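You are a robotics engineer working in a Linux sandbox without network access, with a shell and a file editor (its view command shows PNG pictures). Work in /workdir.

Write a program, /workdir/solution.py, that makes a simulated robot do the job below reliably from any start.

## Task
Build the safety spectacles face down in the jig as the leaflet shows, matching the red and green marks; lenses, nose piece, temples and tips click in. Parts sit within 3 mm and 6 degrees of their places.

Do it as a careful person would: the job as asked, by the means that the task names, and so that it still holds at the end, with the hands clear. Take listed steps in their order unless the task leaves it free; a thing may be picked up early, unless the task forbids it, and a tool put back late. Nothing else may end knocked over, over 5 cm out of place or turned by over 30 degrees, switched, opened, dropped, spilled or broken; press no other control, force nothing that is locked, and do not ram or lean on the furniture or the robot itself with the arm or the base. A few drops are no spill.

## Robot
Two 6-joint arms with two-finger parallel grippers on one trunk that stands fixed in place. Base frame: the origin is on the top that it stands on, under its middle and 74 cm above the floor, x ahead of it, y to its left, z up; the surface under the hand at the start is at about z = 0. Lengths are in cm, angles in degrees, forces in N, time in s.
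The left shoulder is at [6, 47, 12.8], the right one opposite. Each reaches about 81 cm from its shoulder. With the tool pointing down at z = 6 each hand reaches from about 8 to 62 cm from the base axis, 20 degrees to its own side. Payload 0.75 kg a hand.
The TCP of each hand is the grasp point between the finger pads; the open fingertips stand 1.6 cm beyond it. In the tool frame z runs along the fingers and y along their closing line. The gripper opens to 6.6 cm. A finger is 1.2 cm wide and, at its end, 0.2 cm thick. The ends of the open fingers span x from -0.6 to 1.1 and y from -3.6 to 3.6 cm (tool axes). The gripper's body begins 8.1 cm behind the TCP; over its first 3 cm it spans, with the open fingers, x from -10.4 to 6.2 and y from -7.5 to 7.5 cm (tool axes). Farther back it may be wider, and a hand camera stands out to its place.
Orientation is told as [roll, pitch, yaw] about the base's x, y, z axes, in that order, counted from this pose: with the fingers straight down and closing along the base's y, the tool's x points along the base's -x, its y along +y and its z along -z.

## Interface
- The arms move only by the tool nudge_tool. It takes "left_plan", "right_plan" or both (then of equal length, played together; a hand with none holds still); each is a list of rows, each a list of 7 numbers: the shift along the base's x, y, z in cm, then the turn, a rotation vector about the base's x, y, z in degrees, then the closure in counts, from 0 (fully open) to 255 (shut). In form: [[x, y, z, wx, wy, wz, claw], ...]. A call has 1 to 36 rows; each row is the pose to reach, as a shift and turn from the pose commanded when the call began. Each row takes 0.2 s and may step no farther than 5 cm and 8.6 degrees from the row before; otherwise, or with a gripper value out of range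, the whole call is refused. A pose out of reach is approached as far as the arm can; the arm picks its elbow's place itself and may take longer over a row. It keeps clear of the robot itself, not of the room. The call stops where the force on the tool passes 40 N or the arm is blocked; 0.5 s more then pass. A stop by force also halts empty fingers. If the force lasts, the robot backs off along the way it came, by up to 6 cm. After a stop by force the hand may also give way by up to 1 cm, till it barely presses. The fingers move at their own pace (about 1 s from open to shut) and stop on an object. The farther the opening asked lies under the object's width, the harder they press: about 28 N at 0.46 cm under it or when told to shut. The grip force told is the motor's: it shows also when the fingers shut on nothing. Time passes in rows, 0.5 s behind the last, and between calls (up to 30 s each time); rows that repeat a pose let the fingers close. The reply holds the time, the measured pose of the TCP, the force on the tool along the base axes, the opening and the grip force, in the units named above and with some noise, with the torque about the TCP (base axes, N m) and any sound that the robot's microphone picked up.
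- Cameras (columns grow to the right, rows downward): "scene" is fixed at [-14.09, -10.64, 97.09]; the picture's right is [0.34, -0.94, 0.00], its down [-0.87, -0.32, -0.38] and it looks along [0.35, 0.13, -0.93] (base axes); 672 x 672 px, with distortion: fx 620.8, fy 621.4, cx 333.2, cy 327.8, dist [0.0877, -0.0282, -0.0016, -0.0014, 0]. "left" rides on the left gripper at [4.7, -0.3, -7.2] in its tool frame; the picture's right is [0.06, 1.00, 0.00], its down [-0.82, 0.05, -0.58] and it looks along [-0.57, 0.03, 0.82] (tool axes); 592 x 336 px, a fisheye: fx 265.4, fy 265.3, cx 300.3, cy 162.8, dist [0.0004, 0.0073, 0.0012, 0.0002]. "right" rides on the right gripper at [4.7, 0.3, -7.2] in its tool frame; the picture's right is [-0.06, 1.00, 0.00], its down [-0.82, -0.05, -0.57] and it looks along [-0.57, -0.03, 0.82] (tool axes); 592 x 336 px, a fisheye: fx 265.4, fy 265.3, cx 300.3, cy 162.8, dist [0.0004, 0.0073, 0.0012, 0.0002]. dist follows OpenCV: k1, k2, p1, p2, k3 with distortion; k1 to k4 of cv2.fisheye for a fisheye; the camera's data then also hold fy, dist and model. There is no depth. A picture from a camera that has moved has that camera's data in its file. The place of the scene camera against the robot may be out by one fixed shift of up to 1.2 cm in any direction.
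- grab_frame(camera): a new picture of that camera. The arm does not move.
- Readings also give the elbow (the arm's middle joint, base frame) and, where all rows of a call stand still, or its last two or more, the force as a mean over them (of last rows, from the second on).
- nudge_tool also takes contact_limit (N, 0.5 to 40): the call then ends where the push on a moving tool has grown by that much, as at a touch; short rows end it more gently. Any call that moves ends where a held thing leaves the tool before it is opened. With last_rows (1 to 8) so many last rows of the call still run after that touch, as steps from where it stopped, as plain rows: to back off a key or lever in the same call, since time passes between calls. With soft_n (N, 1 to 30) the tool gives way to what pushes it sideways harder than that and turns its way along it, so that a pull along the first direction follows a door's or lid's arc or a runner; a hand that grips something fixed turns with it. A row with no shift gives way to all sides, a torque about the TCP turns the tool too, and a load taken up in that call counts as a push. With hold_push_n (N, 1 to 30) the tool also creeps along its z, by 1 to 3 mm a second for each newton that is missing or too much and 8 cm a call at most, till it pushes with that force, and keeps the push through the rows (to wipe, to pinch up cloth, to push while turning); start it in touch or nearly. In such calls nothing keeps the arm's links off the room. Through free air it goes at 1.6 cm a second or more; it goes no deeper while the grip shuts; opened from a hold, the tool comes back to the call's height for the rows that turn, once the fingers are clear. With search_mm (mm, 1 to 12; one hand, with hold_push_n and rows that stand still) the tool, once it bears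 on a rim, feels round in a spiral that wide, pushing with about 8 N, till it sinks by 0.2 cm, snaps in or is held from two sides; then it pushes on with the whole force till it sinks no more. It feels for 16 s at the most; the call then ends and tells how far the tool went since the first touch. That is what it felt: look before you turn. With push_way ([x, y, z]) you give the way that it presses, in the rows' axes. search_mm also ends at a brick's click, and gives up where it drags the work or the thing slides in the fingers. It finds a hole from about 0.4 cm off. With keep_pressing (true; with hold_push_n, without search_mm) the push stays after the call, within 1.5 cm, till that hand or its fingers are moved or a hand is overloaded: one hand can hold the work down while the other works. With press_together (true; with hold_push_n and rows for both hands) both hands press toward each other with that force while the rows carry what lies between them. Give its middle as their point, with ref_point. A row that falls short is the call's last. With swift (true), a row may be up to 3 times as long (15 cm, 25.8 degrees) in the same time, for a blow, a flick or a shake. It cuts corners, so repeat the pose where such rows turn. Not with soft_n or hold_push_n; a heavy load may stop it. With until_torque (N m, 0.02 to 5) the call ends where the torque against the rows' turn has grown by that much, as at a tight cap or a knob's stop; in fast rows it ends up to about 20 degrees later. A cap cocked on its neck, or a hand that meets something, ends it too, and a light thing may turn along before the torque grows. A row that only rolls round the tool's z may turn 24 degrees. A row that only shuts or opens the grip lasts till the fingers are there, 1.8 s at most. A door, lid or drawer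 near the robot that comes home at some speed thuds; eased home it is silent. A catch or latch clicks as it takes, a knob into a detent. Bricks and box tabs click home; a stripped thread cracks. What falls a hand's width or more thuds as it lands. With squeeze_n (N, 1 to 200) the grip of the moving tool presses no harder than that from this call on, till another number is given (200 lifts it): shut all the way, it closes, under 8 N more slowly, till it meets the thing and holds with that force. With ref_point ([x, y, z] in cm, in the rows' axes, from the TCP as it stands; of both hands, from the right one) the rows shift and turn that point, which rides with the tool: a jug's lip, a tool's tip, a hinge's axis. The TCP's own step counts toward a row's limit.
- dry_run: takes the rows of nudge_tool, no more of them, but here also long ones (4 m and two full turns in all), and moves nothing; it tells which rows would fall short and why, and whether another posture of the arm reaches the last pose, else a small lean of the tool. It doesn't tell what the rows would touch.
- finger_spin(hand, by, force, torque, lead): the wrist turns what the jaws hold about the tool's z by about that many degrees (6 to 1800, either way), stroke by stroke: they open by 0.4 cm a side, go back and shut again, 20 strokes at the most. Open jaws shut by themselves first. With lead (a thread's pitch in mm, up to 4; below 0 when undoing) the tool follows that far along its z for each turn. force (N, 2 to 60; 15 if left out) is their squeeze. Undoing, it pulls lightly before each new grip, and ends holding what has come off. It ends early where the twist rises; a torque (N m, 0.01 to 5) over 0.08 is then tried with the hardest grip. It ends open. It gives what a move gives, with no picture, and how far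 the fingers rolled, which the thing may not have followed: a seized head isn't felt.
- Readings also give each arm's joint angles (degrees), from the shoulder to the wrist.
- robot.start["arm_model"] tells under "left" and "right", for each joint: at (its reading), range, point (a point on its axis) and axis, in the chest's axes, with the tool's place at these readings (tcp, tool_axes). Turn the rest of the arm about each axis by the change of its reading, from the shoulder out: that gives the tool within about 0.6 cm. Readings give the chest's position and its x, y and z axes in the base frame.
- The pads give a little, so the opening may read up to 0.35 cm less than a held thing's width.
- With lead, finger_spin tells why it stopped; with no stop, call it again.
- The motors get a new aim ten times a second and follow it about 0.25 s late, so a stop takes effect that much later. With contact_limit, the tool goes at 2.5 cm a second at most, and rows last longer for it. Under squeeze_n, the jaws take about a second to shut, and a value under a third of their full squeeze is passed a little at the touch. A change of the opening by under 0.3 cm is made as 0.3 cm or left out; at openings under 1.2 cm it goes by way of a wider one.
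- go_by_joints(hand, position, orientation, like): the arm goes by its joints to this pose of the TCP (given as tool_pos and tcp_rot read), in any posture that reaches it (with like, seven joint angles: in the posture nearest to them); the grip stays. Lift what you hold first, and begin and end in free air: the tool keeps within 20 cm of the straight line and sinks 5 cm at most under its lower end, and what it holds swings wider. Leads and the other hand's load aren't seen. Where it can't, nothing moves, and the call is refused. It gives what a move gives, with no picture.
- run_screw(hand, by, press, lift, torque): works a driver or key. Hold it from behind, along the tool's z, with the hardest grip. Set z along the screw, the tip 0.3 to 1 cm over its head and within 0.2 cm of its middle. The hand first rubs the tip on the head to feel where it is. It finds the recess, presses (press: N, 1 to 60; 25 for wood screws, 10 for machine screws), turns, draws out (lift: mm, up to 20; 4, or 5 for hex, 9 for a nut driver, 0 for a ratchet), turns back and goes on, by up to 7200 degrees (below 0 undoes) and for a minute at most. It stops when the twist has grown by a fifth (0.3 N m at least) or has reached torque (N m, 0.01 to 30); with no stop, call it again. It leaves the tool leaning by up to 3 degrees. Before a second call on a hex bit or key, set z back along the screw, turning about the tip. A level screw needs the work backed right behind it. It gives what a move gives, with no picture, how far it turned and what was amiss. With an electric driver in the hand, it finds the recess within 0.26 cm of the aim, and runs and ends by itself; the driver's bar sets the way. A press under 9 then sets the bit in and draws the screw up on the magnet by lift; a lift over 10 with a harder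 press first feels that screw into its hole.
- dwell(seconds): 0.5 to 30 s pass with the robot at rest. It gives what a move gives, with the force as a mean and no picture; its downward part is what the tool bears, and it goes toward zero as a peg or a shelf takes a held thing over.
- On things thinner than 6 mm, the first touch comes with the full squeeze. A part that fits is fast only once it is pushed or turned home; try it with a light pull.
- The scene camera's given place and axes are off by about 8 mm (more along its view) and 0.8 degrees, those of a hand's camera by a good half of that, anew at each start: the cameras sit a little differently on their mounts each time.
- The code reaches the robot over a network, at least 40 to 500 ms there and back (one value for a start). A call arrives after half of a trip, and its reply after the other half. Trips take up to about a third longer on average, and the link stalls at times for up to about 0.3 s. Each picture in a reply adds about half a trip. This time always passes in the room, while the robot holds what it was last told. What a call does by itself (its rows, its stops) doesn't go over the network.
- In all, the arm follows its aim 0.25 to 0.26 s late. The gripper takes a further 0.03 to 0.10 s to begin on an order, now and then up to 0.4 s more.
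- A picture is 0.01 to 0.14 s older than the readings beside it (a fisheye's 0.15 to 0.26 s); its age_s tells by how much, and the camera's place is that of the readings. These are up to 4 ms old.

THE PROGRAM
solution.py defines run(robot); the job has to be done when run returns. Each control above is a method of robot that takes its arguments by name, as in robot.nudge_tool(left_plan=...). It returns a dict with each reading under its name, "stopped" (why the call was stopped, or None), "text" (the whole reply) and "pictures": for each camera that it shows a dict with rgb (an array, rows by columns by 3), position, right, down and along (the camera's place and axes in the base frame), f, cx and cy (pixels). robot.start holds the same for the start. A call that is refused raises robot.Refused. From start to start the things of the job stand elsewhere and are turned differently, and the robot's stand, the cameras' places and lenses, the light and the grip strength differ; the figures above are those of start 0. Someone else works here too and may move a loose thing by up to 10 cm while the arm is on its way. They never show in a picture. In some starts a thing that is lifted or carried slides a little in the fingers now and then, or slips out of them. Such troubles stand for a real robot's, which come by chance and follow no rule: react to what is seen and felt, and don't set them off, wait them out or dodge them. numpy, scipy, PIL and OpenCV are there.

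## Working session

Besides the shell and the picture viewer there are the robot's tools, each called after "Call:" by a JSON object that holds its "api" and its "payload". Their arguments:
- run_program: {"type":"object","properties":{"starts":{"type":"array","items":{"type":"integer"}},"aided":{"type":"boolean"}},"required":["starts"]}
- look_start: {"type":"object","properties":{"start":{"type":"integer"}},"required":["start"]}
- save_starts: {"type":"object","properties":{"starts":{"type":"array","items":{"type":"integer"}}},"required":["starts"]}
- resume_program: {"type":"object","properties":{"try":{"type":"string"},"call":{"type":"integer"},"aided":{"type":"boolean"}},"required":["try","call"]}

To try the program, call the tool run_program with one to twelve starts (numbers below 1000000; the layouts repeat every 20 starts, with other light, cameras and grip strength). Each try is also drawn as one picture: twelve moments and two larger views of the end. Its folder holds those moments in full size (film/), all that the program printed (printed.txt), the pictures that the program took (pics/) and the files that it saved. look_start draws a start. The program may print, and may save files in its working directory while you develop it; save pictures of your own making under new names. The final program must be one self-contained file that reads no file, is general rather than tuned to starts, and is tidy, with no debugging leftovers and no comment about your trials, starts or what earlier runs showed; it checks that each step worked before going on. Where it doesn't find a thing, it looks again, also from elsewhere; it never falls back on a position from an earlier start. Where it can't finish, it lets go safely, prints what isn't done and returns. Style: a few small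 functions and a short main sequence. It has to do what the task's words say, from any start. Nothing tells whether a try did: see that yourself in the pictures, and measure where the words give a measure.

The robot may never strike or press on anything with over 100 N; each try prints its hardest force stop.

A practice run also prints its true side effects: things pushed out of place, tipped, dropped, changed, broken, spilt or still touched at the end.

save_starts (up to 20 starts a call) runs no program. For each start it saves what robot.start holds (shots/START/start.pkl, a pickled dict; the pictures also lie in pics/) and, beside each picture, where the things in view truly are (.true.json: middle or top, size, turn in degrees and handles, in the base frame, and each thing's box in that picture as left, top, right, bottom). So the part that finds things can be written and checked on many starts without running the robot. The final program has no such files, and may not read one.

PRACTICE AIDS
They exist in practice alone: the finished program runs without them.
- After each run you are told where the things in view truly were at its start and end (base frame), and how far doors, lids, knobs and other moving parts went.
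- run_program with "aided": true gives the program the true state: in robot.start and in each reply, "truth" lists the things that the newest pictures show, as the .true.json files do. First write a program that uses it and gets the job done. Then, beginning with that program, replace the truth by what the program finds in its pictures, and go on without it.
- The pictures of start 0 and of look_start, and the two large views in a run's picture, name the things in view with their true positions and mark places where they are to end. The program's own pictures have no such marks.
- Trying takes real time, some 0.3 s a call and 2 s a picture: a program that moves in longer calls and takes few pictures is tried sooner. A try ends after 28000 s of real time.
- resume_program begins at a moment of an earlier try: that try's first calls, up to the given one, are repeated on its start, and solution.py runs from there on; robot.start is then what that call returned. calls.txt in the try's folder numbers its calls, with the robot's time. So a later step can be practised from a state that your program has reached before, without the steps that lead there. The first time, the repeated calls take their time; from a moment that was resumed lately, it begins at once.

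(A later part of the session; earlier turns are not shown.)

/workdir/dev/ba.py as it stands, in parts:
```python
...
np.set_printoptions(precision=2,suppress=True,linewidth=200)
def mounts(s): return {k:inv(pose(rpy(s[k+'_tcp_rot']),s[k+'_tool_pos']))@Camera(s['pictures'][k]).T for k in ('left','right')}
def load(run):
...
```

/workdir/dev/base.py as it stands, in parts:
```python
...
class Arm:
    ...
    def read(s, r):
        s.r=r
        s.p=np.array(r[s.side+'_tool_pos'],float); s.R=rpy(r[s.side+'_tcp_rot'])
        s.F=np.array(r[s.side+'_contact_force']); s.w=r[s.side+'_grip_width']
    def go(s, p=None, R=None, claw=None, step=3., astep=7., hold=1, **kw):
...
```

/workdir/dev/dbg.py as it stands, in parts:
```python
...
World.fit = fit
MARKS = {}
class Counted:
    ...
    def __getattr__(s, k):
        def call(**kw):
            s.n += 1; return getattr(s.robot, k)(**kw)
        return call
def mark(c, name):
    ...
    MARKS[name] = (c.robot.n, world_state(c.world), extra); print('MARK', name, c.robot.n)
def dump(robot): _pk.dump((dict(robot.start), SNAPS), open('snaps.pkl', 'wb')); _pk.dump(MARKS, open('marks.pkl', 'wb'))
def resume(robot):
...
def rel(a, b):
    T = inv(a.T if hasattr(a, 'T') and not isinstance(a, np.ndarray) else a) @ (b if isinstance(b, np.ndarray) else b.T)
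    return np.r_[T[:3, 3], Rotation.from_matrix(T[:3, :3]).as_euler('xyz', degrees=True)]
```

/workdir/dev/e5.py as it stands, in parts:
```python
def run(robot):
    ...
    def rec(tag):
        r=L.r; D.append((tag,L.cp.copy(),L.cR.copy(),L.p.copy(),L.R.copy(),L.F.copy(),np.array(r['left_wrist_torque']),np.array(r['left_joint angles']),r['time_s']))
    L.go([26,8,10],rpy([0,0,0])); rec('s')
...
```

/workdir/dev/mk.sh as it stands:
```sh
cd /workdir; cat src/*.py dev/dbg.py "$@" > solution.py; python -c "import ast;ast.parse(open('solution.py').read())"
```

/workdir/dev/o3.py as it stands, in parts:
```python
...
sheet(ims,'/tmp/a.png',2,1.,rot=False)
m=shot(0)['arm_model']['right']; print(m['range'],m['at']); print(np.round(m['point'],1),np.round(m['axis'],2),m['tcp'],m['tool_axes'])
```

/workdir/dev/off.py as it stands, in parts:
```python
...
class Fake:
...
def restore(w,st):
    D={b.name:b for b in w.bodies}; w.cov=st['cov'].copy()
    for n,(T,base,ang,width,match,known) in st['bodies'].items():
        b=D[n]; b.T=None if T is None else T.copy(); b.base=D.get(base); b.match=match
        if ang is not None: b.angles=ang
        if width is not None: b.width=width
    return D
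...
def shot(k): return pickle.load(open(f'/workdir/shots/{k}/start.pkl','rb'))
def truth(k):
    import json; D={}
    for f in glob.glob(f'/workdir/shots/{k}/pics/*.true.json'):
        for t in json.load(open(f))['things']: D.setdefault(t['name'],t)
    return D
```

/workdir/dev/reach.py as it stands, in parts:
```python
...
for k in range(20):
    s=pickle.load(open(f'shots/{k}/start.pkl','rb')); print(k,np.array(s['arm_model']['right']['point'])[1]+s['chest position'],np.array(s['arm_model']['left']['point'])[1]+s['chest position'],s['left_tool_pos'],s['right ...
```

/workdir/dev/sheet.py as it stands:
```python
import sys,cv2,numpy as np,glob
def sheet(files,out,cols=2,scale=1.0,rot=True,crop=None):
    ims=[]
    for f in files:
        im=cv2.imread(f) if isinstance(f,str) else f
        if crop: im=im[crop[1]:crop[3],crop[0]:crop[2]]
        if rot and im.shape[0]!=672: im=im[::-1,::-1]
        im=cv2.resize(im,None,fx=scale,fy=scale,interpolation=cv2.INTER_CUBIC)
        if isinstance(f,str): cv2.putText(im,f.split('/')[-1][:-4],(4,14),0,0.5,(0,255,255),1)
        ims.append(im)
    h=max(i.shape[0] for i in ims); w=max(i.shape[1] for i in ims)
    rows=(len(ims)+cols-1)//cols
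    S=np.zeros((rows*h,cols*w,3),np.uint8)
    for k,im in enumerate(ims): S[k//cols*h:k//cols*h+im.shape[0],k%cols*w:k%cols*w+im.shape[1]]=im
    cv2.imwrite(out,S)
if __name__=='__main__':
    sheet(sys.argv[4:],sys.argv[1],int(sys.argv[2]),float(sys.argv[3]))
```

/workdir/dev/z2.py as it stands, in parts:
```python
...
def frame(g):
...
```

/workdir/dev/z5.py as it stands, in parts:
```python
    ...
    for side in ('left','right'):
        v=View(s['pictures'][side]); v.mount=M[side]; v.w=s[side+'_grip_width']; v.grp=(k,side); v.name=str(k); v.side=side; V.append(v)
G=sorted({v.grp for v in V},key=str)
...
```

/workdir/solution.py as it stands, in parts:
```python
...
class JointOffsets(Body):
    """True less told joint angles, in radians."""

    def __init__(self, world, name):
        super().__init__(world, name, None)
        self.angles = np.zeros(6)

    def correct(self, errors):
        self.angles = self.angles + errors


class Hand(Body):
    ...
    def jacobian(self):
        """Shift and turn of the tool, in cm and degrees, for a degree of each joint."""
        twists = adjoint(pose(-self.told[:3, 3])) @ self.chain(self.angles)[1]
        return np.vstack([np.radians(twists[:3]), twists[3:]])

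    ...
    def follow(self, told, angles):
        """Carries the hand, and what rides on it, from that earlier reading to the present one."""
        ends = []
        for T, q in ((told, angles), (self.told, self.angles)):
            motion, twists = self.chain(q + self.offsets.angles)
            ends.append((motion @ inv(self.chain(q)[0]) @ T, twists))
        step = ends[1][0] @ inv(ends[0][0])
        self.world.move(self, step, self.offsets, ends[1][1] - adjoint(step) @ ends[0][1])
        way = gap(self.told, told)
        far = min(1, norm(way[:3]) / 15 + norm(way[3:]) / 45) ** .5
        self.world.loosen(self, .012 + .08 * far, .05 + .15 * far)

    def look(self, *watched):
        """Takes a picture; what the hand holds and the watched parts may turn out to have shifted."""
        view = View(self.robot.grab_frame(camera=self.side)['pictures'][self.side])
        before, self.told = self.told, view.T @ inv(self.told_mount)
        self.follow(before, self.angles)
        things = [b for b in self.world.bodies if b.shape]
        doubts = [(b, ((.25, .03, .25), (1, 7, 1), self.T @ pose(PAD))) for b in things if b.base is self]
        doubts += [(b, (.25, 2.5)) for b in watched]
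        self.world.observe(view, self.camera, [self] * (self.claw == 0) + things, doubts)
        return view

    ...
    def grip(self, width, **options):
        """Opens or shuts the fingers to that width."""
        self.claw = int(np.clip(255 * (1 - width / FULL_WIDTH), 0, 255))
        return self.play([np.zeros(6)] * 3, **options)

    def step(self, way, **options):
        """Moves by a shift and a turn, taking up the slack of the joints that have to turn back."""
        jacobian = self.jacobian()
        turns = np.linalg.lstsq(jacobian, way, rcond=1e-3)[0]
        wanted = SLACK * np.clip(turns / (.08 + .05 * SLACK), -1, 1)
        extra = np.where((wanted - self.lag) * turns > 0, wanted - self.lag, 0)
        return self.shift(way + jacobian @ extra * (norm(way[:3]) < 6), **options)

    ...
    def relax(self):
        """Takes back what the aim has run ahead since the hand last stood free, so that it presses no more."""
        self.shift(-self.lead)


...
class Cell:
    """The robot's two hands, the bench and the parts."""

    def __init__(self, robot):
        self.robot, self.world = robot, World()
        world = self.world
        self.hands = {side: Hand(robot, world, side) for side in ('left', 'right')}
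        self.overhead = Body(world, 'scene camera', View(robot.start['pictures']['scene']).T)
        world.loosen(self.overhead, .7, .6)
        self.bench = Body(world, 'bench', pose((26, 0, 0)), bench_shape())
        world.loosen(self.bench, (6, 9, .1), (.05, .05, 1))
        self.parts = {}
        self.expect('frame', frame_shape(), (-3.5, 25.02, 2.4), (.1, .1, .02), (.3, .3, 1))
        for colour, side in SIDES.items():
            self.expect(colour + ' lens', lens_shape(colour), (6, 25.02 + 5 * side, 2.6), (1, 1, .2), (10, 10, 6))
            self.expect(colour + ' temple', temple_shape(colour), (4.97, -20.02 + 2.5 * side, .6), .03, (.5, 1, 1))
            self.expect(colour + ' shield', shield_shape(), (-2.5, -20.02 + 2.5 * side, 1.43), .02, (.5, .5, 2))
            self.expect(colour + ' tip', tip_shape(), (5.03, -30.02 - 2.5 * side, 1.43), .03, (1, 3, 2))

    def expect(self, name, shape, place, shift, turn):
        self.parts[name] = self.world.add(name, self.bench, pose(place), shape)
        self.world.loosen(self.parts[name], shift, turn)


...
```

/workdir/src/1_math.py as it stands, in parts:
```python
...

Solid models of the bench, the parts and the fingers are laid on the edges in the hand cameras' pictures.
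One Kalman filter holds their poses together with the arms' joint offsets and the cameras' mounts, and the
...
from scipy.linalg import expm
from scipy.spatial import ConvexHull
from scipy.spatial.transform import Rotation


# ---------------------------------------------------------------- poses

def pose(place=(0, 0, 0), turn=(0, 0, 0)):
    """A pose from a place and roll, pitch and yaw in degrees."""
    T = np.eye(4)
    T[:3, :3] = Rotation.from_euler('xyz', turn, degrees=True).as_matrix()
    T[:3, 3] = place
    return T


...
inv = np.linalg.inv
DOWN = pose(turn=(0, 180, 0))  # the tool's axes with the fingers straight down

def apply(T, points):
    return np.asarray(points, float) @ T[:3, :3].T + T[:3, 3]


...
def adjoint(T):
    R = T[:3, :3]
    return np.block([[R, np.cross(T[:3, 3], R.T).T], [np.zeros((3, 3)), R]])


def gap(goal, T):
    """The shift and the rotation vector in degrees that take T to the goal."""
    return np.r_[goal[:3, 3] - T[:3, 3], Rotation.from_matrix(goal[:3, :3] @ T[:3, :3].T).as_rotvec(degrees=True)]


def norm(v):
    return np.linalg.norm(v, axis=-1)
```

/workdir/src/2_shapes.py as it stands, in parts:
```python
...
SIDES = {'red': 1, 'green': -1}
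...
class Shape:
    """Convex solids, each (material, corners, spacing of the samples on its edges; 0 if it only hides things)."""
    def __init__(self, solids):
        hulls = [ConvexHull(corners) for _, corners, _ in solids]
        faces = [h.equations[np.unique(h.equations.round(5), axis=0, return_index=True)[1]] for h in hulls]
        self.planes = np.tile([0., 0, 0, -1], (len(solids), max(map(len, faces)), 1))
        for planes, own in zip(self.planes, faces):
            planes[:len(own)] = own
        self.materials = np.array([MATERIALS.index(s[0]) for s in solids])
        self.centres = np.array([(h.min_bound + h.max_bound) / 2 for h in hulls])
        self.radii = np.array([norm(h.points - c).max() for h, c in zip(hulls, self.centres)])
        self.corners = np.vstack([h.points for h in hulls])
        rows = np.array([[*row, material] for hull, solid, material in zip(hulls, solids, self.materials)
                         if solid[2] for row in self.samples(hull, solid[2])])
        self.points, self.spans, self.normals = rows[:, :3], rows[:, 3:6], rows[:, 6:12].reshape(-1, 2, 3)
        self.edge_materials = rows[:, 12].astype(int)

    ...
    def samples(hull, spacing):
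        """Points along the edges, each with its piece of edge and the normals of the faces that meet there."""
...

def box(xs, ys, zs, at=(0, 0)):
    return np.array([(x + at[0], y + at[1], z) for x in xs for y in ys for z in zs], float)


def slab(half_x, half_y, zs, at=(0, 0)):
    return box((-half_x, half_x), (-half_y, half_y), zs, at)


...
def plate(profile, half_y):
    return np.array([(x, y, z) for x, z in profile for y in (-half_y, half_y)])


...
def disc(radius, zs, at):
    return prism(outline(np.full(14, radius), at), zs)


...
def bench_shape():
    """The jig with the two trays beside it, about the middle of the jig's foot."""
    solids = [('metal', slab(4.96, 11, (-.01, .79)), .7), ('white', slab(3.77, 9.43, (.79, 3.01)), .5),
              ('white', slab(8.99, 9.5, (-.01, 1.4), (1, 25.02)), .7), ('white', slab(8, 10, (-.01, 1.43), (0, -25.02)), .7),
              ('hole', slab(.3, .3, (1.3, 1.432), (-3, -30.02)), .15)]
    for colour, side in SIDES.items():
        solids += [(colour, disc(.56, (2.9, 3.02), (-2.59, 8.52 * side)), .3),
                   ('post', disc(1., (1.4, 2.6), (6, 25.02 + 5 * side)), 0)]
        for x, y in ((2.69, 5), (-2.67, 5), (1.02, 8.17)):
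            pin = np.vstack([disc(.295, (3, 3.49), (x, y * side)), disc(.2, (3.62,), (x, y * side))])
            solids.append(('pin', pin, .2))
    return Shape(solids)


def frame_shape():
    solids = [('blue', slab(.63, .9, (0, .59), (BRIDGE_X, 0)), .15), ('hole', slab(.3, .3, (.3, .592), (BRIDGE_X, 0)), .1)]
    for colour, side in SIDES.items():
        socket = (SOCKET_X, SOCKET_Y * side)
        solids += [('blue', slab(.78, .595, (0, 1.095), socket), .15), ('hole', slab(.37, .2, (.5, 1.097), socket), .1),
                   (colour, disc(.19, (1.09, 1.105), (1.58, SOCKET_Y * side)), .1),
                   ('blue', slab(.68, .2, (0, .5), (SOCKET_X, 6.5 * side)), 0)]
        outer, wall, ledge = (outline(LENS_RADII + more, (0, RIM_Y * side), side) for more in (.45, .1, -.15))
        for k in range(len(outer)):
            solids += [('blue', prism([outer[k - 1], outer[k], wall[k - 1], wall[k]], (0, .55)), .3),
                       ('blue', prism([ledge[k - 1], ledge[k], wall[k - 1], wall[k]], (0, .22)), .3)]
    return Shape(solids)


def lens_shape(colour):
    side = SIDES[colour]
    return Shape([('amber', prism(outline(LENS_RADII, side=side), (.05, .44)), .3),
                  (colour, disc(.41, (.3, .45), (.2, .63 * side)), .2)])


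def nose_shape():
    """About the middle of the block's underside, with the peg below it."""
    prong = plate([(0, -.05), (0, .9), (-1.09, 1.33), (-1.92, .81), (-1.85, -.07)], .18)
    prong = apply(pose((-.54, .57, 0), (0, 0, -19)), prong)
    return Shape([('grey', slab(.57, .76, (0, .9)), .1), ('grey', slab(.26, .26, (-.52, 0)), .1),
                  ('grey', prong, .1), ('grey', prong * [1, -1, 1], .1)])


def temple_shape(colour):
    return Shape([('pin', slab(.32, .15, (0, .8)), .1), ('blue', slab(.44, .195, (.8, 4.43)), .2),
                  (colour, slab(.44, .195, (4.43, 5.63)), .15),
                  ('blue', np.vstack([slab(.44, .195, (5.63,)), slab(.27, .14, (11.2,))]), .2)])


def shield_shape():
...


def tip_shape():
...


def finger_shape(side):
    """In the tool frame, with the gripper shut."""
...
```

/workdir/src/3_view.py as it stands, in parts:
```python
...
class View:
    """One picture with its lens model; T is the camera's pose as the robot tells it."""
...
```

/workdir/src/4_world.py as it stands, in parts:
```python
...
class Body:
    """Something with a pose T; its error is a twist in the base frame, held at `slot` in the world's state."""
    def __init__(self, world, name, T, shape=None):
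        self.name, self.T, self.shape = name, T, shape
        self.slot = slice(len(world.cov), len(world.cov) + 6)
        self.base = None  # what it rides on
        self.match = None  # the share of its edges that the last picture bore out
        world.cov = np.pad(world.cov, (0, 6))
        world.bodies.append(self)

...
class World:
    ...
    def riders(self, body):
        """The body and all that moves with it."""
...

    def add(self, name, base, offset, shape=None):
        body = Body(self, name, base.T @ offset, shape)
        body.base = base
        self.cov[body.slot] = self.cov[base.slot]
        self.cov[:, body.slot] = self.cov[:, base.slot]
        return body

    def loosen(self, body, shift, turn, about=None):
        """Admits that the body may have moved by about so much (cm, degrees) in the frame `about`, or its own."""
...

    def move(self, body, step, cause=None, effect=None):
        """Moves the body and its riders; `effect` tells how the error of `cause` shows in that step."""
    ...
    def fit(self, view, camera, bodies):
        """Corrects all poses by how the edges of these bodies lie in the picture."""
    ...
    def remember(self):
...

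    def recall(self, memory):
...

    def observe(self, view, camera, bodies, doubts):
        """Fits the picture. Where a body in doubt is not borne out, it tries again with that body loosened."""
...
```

```bash
cd /workdir; mkdir -p dev/old; cp -r src dev/old/src1; python - <<'EOF'
import re
p='src/1_math.py'; s=open(p).read()
s=s.replace("from scipy.spatial import ConvexHull\n","from scipy.spatial import ConvexHull\nfrom scipy.spatial.distance import cdist\n")
s=s.replace('''def apply(T, points):''','''def raised(T, height):
    return pose((0, 0, height)) @ T


def apply(T, points):''')
s=s.replace('''

# ---------------------------------------------------------------- poses
''','''

class Trouble(Exception):
    """A step did not work."""


# ---------------------------------------------------------------- poses
''')
open(p,'w').write(s)

p='src/2_shapes.py'; s=open(p).read()
s=s.replace('''        self.corners = np.vstack([h.points for h in hulls])
        rows = np.array([[*row, material] for hull, solid, material in zip(hulls, solids, self.materials)
                         if solid[2] for row in self.samples(hull, solid[2])])
''','''        wire = np.array([row[:3] for hull, radius in zip(hulls, self.radii) for row in self.samples(hull, .3 + radius / 15)])
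        self.wire = np.vstack([wire[np.unique((wire / .3).round(), axis=0, return_index=True)[1]]] + [h.points for h in hulls])
        rows = np.reshape([[*row, material] for hull, solid, material in zip(hulls, solids, self.materials)
                           if solid[2] for row in self.samples(hull, solid[2])], (-1, 13))
''')
s=s.replace('''def box(xs, ys, zs, at=(0, 0)):''','''class Bulk:
    """Shapes at their poses, taken together to tell how near other things come."""

    def __init__(self, solids):
        most = max(shape.planes.shape[1] for shape, _ in solids)
        self.planes = np.vstack([np.pad(shape.planes, ((0, 0), (0, most - shape.planes.shape[1]), (0, 0)), 'edge') @ inv(T)
                                 for shape, T in solids])
        self.centres = np.vstack([apply(T, shape.centres) for shape, T in solids])
        self.radii = np.concatenate([shape.radii for shape, _ in solids])
        self.wire = np.vstack([apply(T, shape.wire) for shape, T in solids])

    def distance(self, points, far):
        point, solid = np.nonzero(cdist(points, self.centres) < self.radii + far)
        return np.einsum('pfk,pk->pf', self.planes[solid], np.c_[points, np.ones(len(points))][point]).max(1).min(initial=far)

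    def room(self, other, T, far=1.):
        """The gap to the other bulk at pose T, up to `far`."""
        return min(self.distance(apply(T, other.wire), far), other.distance(apply(inv(T), self.wire), far))


def box(xs, ys, zs, at=(0, 0)):''')
s=s.replace('''    """The jig with the two trays beside it, about the middle of the jig's foot."""
    solids = [('metal',''','''    """The table with the jig and the two trays beside it, about the middle of the jig's foot."""
    solids = [('table', slab(70, 90, (-9, -.02)), 0), ('metal',''')
s=s.replace('''[('table', slab(70, 90, (-9, -.02)), 0), ('metal', slab(4.96, 11, (-.01, .79)), .7), ('white', slab(3.77, 9.43, (.79, 3.01)), .5),
''','''[('table', slab(70, 90, (-9, -.02)), 0), ('metal', slab(4.96, 11, (-.01, .79)), .7),
              ('white', slab(3.77, 9.43, (.79, 3.01)), .5),
''')
s=s.replace('''def frame_shape():''','''def leaflet_shape():
    """About the middle of its front edge."""
    return Shape([('white', plate([(0, 0), (0, .6), (15.2, 26.5), (15.9, 26.2), (1, 0)], 21), 1)])


def stand_shape():
    """The robot's mast and the feet of its arms."""
    solids = [disc(5.5, (0, 3), (0, 0)), disc(3.5, (0, 60), (0, 0))]
    for y in (-47, 47):
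        solids += [disc(11.5, (0, 2), (6, y)), disc(7, (0, 16), (6, y))]
    return Shape([('finger', solid, 0) for solid in solids])


def frame_shape():''')
s+='''

def gripper_shape():
    """What lies behind the fingers: camera, rail, a second camera's bracket and the wrist."""
    return Shape([('finger', solid, 0) for solid in (
        box((3, 6.2), (-1.7, 1.7), (-9.5, -5.9)), box((-3.5, 3.5), (-7.5, 7.5), (-11.1, -8.1)),
        box((-3.3, 3.3), (-3.3, 3.3), (-8.1, -6.5)), box((-12, 0), (-3, 3), (-16, -8.1)), slab(4.2, 4.2, (-24, -11)))])
'''
open(p,'w').write(s)

p='src/4_world.py'; s=open(p).read()
s=s.replace('''    def add(self, name, base, offset, shape=None):
        body = Body(self, name, base.T @ offset, shape)
        body.base = base
        self.cov[body.slot] = self.cov[base.slot]
        self.cov[:, body.slot] = self.cov[:, base.slot]
        return body
''','''    def put(self, body, base, T):
        """Starts the body anew at pose T, as well known as its base."""
        body.base, body.T = base, T
        self.cov[body.slot] = self.cov[base.slot]
        self.cov[:, body.slot] = self.cov[:, base.slot]
        return body
''')
s=s.replace("        self.match = None  # the share","        self.tracked = True  # whether pictures are searched for its edges\n        self.match = None  # the share")
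open(p,'w').write(s)
EOF
cat > src/5_arm.py <<'EOF'


# ---------------------------------------------------------------- arms

JOINTS = [0, 1, 3, 4, 5, 6]
UPPER_ARM, FOREARM, HAND, REACH = np.array([5.95, 0, 30]), 30., 20., 59.
LIMITS = np.radians([(-150, 150), (-95, 69), (15, 165), (-150, 150), (12, 120), (-168, 168)]).T
SLACK = np.array([.12, .9, .3, .25, .25, .25])  # degrees that a joint lets its aim run ahead before it follows
PAD = np.array([.33, 0, 1.7])  # the middle of the fingertips' ends in the tool frame
FULL_WIDTH = 6.6


def hold(point, turn=(0, 0, 0)):
    """The tool's pose with its fingertips at that point."""
    return pose(point, turn) @ DOWN @ pose(-PAD)


class JointOffsets(Body):
    """True less told joint angles, in radians."""

    def __init__(self, world, name):
        super().__init__(world, name, None)
        self.angles = np.zeros(6)

    def correct(self, errors):
        self.angles = self.angles + errors


class Arm(Body):
    """An arm's geometry with its gripper and camera; T is the tool's true pose."""

    def __init__(self, start, world, side):
        model = start['arm_model'][side]
        self.world, self.side = world, side
        self.shoulder = np.add(model['point'][1], start['chest position'])
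        self.signs = np.where([1, 0, 0, 1, 0, 1], np.sign(model['axis'][0][2]), 1)
        self.fingers, self.gripper = {s: finger_shape(s) for s in (1, -1)}, gripper_shape()
        self.read(start)
        self.offsets = JointOffsets(world, side + ' joints')
        super().__init__(world, side + ' hand', self.told)
        effect = np.zeros((len(world.cov), 6))
        effect[self.offsets.slot], effect[self.slot] = np.eye(6), self.twists(self.angles)
        effect *= np.radians([.8, .8, 1, 2.5, 2, 2.5])
        world.cov += effect @ effect.T
        world.loosen(self, .1, .2)
        eye = View(start['pictures'][side]).T
        self.told_mount = inv(self.told) @ eye
        self.camera = world.put(Body(world, side + ' camera', eye), self, eye)
        world.loosen(self.camera, .35, .45)

    def read(self, reply):
        self.told = pose(reply[self.side + '_tool_pos'], reply[self.side + '_tcp_rot']) @ DOWN
        self.angles = np.radians(reply[self.side + '_joint angles'])[JOINTS]
        self.width = reply[self.side + '_grip_width']
        self.force = np.array(reply[self.side + '_contact_force'])

    def links(self, angles):
        """The frame after each joint, with the number of the axis that it turns about."""
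        T = np.eye(4)
        for offset, axis, angle in zip((self.shoulder, 0, UPPER_ARM, (0, 0, FOREARM), 0, 0), (2, 1, 1, 2, 1, 2),
                                       angles * self.signs):
            link, i, j = np.eye(4), (axis + 1) % 3, (axis + 2) % 3
            link[:3, 3], link[[i, i, j, j], [i, j, i, j]] = offset, (np.cos(angle), -np.sin(angle), np.sin(angle), np.cos(angle))
            T = T @ link
            yield T, axis

    def tool(self, angles):
        return list(self.links(angles))[-1][0] @ pose((0, 0, HAND))

    def twists(self, angles):
        return np.transpose([adjoint(T)[:, 3 + axis] for T, axis in self.links(angles)]) * self.signs

    def jacobian(self):
        """Shift and turn of the tool, in cm and degrees, for a degree of each joint."""
        twists = adjoint(pose(-self.told[:3, 3])) @ self.twists(self.angles)
        return np.vstack([np.radians(twists[:3]), twists[3:]])

    def posture(self, T, spare=0.):
        """The told joint angles that put the tool truly at T; None if that is out of reach or too near the mast."""
        wrist = apply(T, (0, 0, -HAND)) - self.shoulder
        upper, span, out = norm(UPPER_ARM), norm(wrist), norm(wrist[:2])
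        nearest = self.shoulder[:2] + wrist[:2] * np.clip(-self.shoulder[:2] @ wrist[:2] / out ** 2, 0, 1)
        if not 16 < span < upper + FOREARM or out < 10 or norm(nearest) < 8:
            return None
        crook, swing = np.arctan2(UPPER_ARM[0], UPPER_ARM[2]), np.arctan2(wrist[1], wrist[0])
        lean = np.arctan2(out, wrist[2]) - np.arccos((upper ** 2 + span ** 2 - FOREARM ** 2) / (2 * upper * span)) - crook
        bend = np.arccos((span ** 2 - upper ** 2 - FOREARM ** 2) / (2 * upper * FOREARM)) + crook
        turn = Rotation.from_euler('ZY', (swing, lean + bend)).inv() * Rotation.from_matrix(T[:3, :3])
        angles = np.r_[swing, lean, bend, turn.as_euler('ZYZ')] * self.signs - self.offsets.angles
        span = np.sqrt(upper ** 2 + FOREARM ** 2 + 2 * upper * FOREARM * np.cos(angles[2] - crook))
        inside = (angles > LIMITS[0] + spare / 20) & (angles < LIMITS[1] - spare / 20)
        return angles if inside.all() and span < REACH - spare else None

    def follow(self, told, angles):
        """Carries the hand, and what rides on it, from that earlier reading to the present one."""
        before, after = (self.tool(q + self.offsets.angles) @ inv(self.tool(q)) @ T
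                         for T, q in ((told, angles), (self.told, self.angles)))
        step = after @ inv(before)
        self.world.move(self, step, self.offsets, self.twists(self.angles + self.offsets.angles)
                        - adjoint(step) @ self.twists(angles + self.offsets.angles))
        way = gap(self.told, told)
        far = min(1, norm(way[:3]) / 15 + norm(way[3:]) / 45) ** .5
        self.world.loosen(self, .012 + .08 * far, .05 + .15 * far)

    def jaws(self, width):
        return [(shape, pose((0, s * width / 2, 0))) for s, shape in self.fingers.items()]

    def solids(self):
        return [(shape, self.T @ T) for shape, T in self.jaws(self.width)]

    def load(self):
        return [body for body in self.world.riders(self) if body.shape]

    def bulk(self, width):
        """The gripper at that opening with what it holds, in the tool frame."""
        return Bulk(self.jaws(width) + [(self.gripper, np.eye(4))] + [(b.shape, inv(self.T) @ b.T) for b in self.load()])

    def obstacles(self, *but):
        return Bulk([(b.shape, b.T) for b in self.world.bodies if b.shape and b not in [*self.load(), *but]])

    def route(self, goal):
        """Postures that lead to the goal clear of things, by as small a detour as is found."""
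        obstacles, bulk, end = self.obstacles(), self.bulk(self.width), self.posture(goal)
        ends = [(T, obstacles.room(bulk, T, 2.5) - .15) for T in (self.T, goal)]
        for spread in np.linspace(0, 1.5, 200 * (end is not None)):
            stops = [self.angles, end]
            for T, _ in ends if spread else ():
                up, inward, back = self.world.random.uniform((0, -.05, -2), (20, .3, 8)) * min(1, spread + .15)
                stops.insert(-1, self.posture(pose((0, 0, up) + inward * (self.shoulder - T[:3, 3]) * (1, 1, 0) - (back, 0, 0)) @ T))
            if any(stop is None for stop in stops):
                continue
            legs = [np.linspace(a, b, int(abs(b - a) @ (32, 32, 28, 12, 14, 12)) + 2) for a, b in zip(stops, stops[1:])]
            poses = (self.tool(q + self.offsets.angles) for q in self.world.random.permutation(np.vstack(legs)))
            if all(obstacles.room(bulk, T, 2.6) > min(2.5 - spread, *(room + .15 * norm(gap(T, E)[:3]) for E, room in ends))
                   for T in poses):
                return np.vstack(legs)
        raise Trouble('no clear way for the %s hand' % self.side)


class Hand(Arm):
    """Moves an arm and looks through its camera."""

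    def __init__(self, robot, world, side):
        super().__init__(robot.start, world, side)
        self.robot, self.claw, self.parked, self.clicks = robot, 0, False, 0
        self.lag = np.zeros(6)  # how far each joint's aim is ahead within its slack
        self.lead = np.zeros(6)  # how far the tool's aim is ahead, slack included

    def picture(self):
        view = View(self.robot.grab_frame(camera=self.side)['pictures'][self.side])
        before, self.told = self.told, view.T @ inv(self.told_mount)
        self.follow(before, self.angles)
        return view

    def look(self, *watched):
        """Takes a picture; what the hand holds and the watched parts may turn out to have shifted."""
        view = self.picture()
        doubts = [(b, ((.25, .03, .25), (1, 7, 1), self.T @ pose(PAD))) for b in self.load() if b.base is self]
        doubts += [(b, (.25, 2.5)) for b in watched]
        things = [b for b in self.world.bodies if b.shape and b.tracked]
        self.world.observe(view, self.camera, things, doubts)
        return view

    def play(self, rows, **options):
        """Runs rows of shift and turn from the present aim, and notes how far the tool now lags behind it."""
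        told, angles, lag = self.told, self.angles, self.jacobian() @ self.lag
        plan = [[*map(float, row), self.claw] for row in rows]
        reply = self.robot.nudge_tool(**{self.side + '_plan': plan}, **options)
        self.read(reply)
        self.follow(told, angles)
        short = np.array(rows[-1]) - gap(self.told, told)
        self.lag = np.clip(np.linalg.lstsq(self.jacobian(), lag + short, rcond=1e-3)[0], -SLACK, SLACK)
        self.lead = self.lead + short
        self.stopped, self.parked = reply['stopped'], False
        self.clicks += 'snap' in str(reply.get('heard')) or 'click' in str(reply.get('heard'))
        if self.stopped:
            self.lag, self.lead = np.zeros(6), np.zeros(6)
        self.reply = reply

    def shift(self, way):
        """Moves the aim by a shift and a turn."""
        way = np.r_[way, np.zeros(6 - len(way))]
        rows = int(max(norm(way[:3]) / 2, norm(way[3:]) / 6)) + 1
        self.play([way * k / rows for k in range(1, min(rows, 36) + 1)])

    def grip(self, width):
        """Opens or shuts the fingers to that width."""
        self.claw = int(np.clip(255 * (1 - width / FULL_WIDTH), 0, 255))
        self.play([np.zeros(6)] * 4)

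    def step(self, way):
        """Moves by a shift and a turn, taking up the slack of the joints that have to turn back."""
        jacobian = self.jacobian()
        turns = np.linalg.lstsq(jacobian, way, rcond=1e-3)[0]
        wanted = SLACK * np.clip(turns / (.08 + .05 * SLACK), -1, 1)
        self.shift(way + jacobian @ np.where((wanted - self.lag) * turns > 0, wanted - self.lag, 0))

    def go(self, goal, within=.4, point=PAD, tries=10):
        """Brings the tool straight to a pose, till the given point of it lies within that of its place (per axis)."""
        for _ in range(tries):
            way, miss = gap(goal, self.T), apply(goal, point) - apply(self.T, point)
            if (abs(miss) < within).all() and norm(way[3:]) < 1 + 4 * np.min(within):
                self.lead = self.jacobian() @ self.lag
                return True
            self.step(way)
            if self.stopped or norm((self.lead - self.jacobian() @ self.lag)[:3]) > 2:
                self.relax()
                break
        return False

    def relax(self):
        """Takes back what the aim has run ahead since the hand last stood free, so that it presses no more."""
        self.shift(-.9 * self.lead)

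    def travel(self, goal, within=.6):
        """Takes the tool to a pose by a clear way."""
        poses = [self.tool(q) for q in self.route(goal)]
        for k in range(0, len(poses) - 1, 30):
            self.play([gap(T, poses[k]) for T in poses[k + 1:k + 31]])
            self.lead = self.jacobian() @ self.lag
            if self.stopped:
                raise Trouble('the %s hand was %s' % (self.side, self.stopped))
        self.go(goal, within, tries=4)
EOF
cat > src/6_setup.py <<'EOF'


# ---------------------------------------------------------------- the cell

class Part(Body):
    """A part of the spectacles. Its shape is None while it is not known where it lies."""

    def __init__(self, world, name, model):
        super().__init__(world, name, np.eye(4))
        self.model, self.kind = model, name.split()[-1]


class Cell:
    """The robot's two hands, the bench and the parts."""

    def __init__(self, robot):
        self.robot, self.world = robot, World()
        world = self.world
        self.hands = [Hand(robot, world, side) for side in ('left', 'right')]
        self.overhead = Body(world, 'scene camera', View(robot.start['pictures']['scene']).T)
        world.loosen(self.overhead, .7, .6)
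        Body(world, 'stand', np.eye(4), stand_shape()).tracked = False
        self.bench = Body(world, 'bench', pose((26, 0, 0)), bench_shape())
        world.loosen(self.bench, (6, 9, .1), (.05, .05, 1))
        self.leaflet = Body(world, 'leaflet', np.eye(4))
        self.parts = {'nose': Part(world, 'nose', nose_shape())}
        self.expect('frame', frame_shape(), (-3.5, 25.02, 2.4), (.4, .3, .03), (.5, .5, 2))
        for colour, side in SIDES.items():
            self.expect(colour + ' lens', lens_shape(colour), (6, 25.02 + 5 * side, 2.6), (1, 1, .2), (10, 10, 6))
            self.expect(colour + ' temple', temple_shape(colour), (4.97, -20.02 + 2.5 * side, .6), .03, (.5, 1, 1))
            self.expect(colour + ' shield', shield_shape(), (-2.5, -20.02 + 2.5 * side, 1.43), .02, (.5, .5, 2))
            self.expect(colour + ' tip', tip_shape(), (5.03, -30.02 - 2.5 * side, 1.43), .03, (1, 3, 2))

    def expect(self, name, model, place, shift, turn):
        part = self.parts[name] = Part(self.world, name, model)
        self.world.put(part, self.bench, self.bench.T @ pose(place)).shape = model
        self.world.loosen(part, shift, turn)

    def settle(self):
        """Finds the bench and the leaflet in the start's pictures."""
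        world, leaflet = self.world, self.leaflet
        views = [(View(self.robot.start['pictures'][name]), camera)
                 for name, camera in (('scene', self.overhead), *((h.side, h.camera) for h in self.hands))]
        for (view, camera), fingers in zip(views, ([], *([h] for h in self.hands))):
            world.fit(view, camera, fingers + [self.bench])
        world.put(leaflet, self.bench, self.bench.T @ pose((16, -6, 0))).shape = leaflet_shape()
        known = world.remember()
        world.loosen(leaflet, (3, 6, .2), (.3, 1, 12))
        for view, camera in views:
            world.fit(view, camera, [leaflet])
        found = leaflet.T
        world.recall(known)
        leaflet.T, leaflet.tracked = found, False

    def park(self, hand):
        if not hand.parked:
            side = np.sign(hand.shoulder[1])
            hand.travel(hold((27, 44 * side, 24), (0, 0, -20 * side)), 2)
            hand.parked = True

    def use(self, hand):
        """Clears the bench for this hand."""
        for other in self.hands:
            if other is not hand:
                self.park(other)
        return hand

    def look_at(self, target, distance, earlier=None):
        """Brings the nearer hand's camera to see a point, from another side than the earlier camera did."""
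        hand = self.use(min(self.hands, key=lambda h: norm(h.shoulder - target) + 6 * h.parked))
        if hand.width < FULL_WIDTH - .5:
            hand.grip(FULL_WIDTH)
        eye = (inv(hand.T) @ hand.camera.T)[:3, 3]
        obstacles, bulk, choices = hand.obstacles(), hand.bulk(hand.width), []
        for yaw in range(0, 360, 20):
            for pitch in (15, 0, -15, -30):
                T = pose(target, (0, pitch, yaw)) @ DOWN @ pose(-eye - distance * np.array([-.37, 0, .93]))
                angles, sight = hand.posture(T, .5), apply(T, eye) - target
                if angles is None or earlier is not None and norm(apply(T, eye) - earlier) < .5 * distance:
                    continue
                hidden = obstacles.distance(target + np.linspace(3 / distance, 1, 30)[:, None] * sight, 1) < .5
                choices.append((norm(angles - hand.angles) + abs(pitch) / 40 + 3 * hidden + 20 * (2 - obstacles.room(bulk, T, 2)), T))
        if not choices:
            raise Trouble('a place is out of sight')
        hand.travel(min(choices, key=lambda choice: choice[0])[1], 1.2)
        return hand, hand.look()
EOF
cat > dev/o4.py <<'EOF'
exec(open('/workdir/dev/off.py').read())
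VERBOSE=False
for k in range(20):
    s=shot(k); t0=_tm.time(); c=Cell(Fake(s)); t1=_tm.time(); c.settle(); t=truth(k)['leaflet']; h=c.hands[k%2]
    ctr=apply(c.leaflet.T,(9.65,0,13.3))
    t2=_tm.time(); n=len(h.route(hold((27,44*np.sign(h.shoulder[1]),24))))
    print(k,ctr-t['centre'],'%.1f'%(rel(np.eye(4),c.leaflet)[5]-t['yaw']-90),'fk',gap(h.tool(h.angles),h.told)[:3],np.degrees(h.posture(h.T)-h.angles).round(1),n,'%.1f %.1f %.1f'%(t1-t0,t2-t1,_tm.time()-t2))
EOF
python dev/o4.py
```

```text
0 [-0.91  0.02  0.37] 0.2 fk [-0.03  0.01 -0.04] [ 0.1  0.2 -0.3 -0.1  0.3 -0. ] 84 0.3 2.7 0.2
1 [-0.68  0.22  0.68] -0.4 fk [-0.01  0.01 -0.09] [ 0.  -0.1  0.1 -0.2 -0.1  0.1] 85 0.2 2.9 0.2Traceback (most recent call last):
  File "/workdir/dev/o4.py", line 7, in <module>
    print(k,ctr-t['centre'],'%.1f'%(rel(np.eye(4),c.leaflet)[5]-t['yaw']-90),'fk',gap(h.tool(h.angles),h.told)[:3],np.degrees(h.posture(h.T)-h.angles).round(1),n,'%.1f %.1f %.1f'%(t1-t0,t2-t1,_tm.time()-t2))
                                                                                                                              ~~~~~~~~~~~~~~^~~~~~~~~
TypeError: unsupported operand type(s) for -: 'NoneType' and 'float'
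```

```bash
cd /workdir; python - <<'EOF'
p='src/5_arm.py'; s=open(p).read()
s=s.replace("int(abs(b - a) @ (32, 32, 28, 12, 14, 12)) + 2","int(norm((b - a) * (28, 28, 24, 17, 17, 17))) + 2")
s=s.replace("range(0, len(poses) - 1, 30)","range(0, len(poses) - 1, 24)").replace("poses[k + 1:k + 31]","poses[k + 1:k + 25]")
open(p,'w').write(s)
EOF
sed -i "s/,'fk',gap(h.tool(h.angles),h.told)\[:3\],np.degrees(h.posture(h.T)-h.angles).round(1)//" dev/o4.py; python dev/o4.py
```

```text
0 [-0.91  0.02  0.37] 0.2 40 0.3 2.9 0.1
1 [-0.68  0.22  0.68] -0.4 41 0.2 2.3 0.1
2 [-0.2   0.24 -0.4 ] -1.0 55 0.2 2.8 0.1
3 [-0.66 -0.02  0.65] -0.5 32 0.2 2.9 0.1
4 [-1.12 -0.13 -0.28] 0.6 25 0.2 2.6 0.1
5 [-0.17  0.4   0.3 ] 0.4 41 0.2 1.7 0.1
6 [0.24 0.52 0.02] 0.3 65 0.2 2.6 0.2
7 [-0.25 -0.1  -0.07] -0.3 37 0.3 3.0 0.1
8 [-1.31 -0.04  0.48] -0.2 53 0.3 2.8 0.2
9 [ 0.48 -0.22  0.57] 0.1 30 0.3 2.9 0.1
10 [-0.31 -0.32  0.32] -0.7 44 0.3 2.3 0.2
11 [-0.58 -0.33  0.36] 0.1 33 0.3 3.8 0.1
12 [ 0.48  0.04 -0.25] -0.4 41 0.3 2.6 0.1
13 [-0.71 -0.02  0.17] 0.1 27 0.3 2.4 0.1
14 [-1.65 -0.91  0.3 ] -0.6 56 0.3 3.0 0.2
15 [-0.73  0.13  0.11] -0.1 41 0.3 2.2 0.1
16 [-0.01 -0.75  0.28] 0.9 32 0.3 2.4 0.1
17 [ 0.72  0.31 -0.18] -0.4 48 0.3 3.0 0.1
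18 [-0.78 -0.01  0.47] -0.0 45 0.3 2.9 0.1
19 [-0.57 -0.61  0.33] -0.6 24 0.3 3.0 0.1
```

```bash
cd /workdir; python - <<'EOF'
p='dev/dbg.py'; s=open(p).read()
s=s.replace("""            s.n += 1; return getattr(s.robot, k)(**kw)
""","""            s.n += 1; r = getattr(s.robot, k)(**kw)
            for t in r.get('truth') or []: TRUTH[t['name']] = t
            return r
""")
s=s.replace("MARKS = {}","MARKS = {}; TRUTH = {}")
s=s.replace("_pk.dump(MARKS, open('marks.pkl', 'wb'))","_pk.dump(MARKS, open('marks.pkl', 'wb')); _pk.dump(TRUTH, open('truth.pkl', 'wb'))")
open(p,'w').write(s)
p='dev/off.py'; s=open(p).read()
s=s.replace("b.base=D.get(base); b.match=match","b.base=D.get(base); b.match=match\n        if hasattr(b,'model'): b.shape=b.model if known else None\n        if n=='leaflet': b.shape=(b.shape or leaflet_shape()) if known else None; b.tracked=False")
open(p,'w').write(s)
EOF
cat > dev/x2.py <<'EOF'
def run(robot):
    global VERBOSE; VERBOSE = False
    robot = Counted(robot); c = Cell(robot); c.settle()
    try:
        for h in c.hands: c.park(h)
        c.world.fit(View(robot.grab_frame(camera='scene')['pictures']['scene']), c.overhead, [c.bench])
        spots = np.array([(15, -10, 1), (36, -8, 1), (36, -36, 1), (15, -28, 1), (15, 8, 1)], float)
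        for s in spots:
            if 'nose piece' not in TRUTH: c.look_at(s, 28)
        N = np.array(TRUTH['nose piece']['centre'])
        c.look_at(spots[norm(spots - N).argmin()], 28)
        for T in (N + (.7, -.5, 0), c.parts['green lens'].T[:3, 3], c.parts['red lens'].T[:3, 3]):
            h, v = c.look_at(T, 16); c.look_at(T, 16, h.camera.T[:3, 3])
    finally: dump(robot)
EOF
sh dev/mk.sh dev/x2.py
```

```text
(no output)
```

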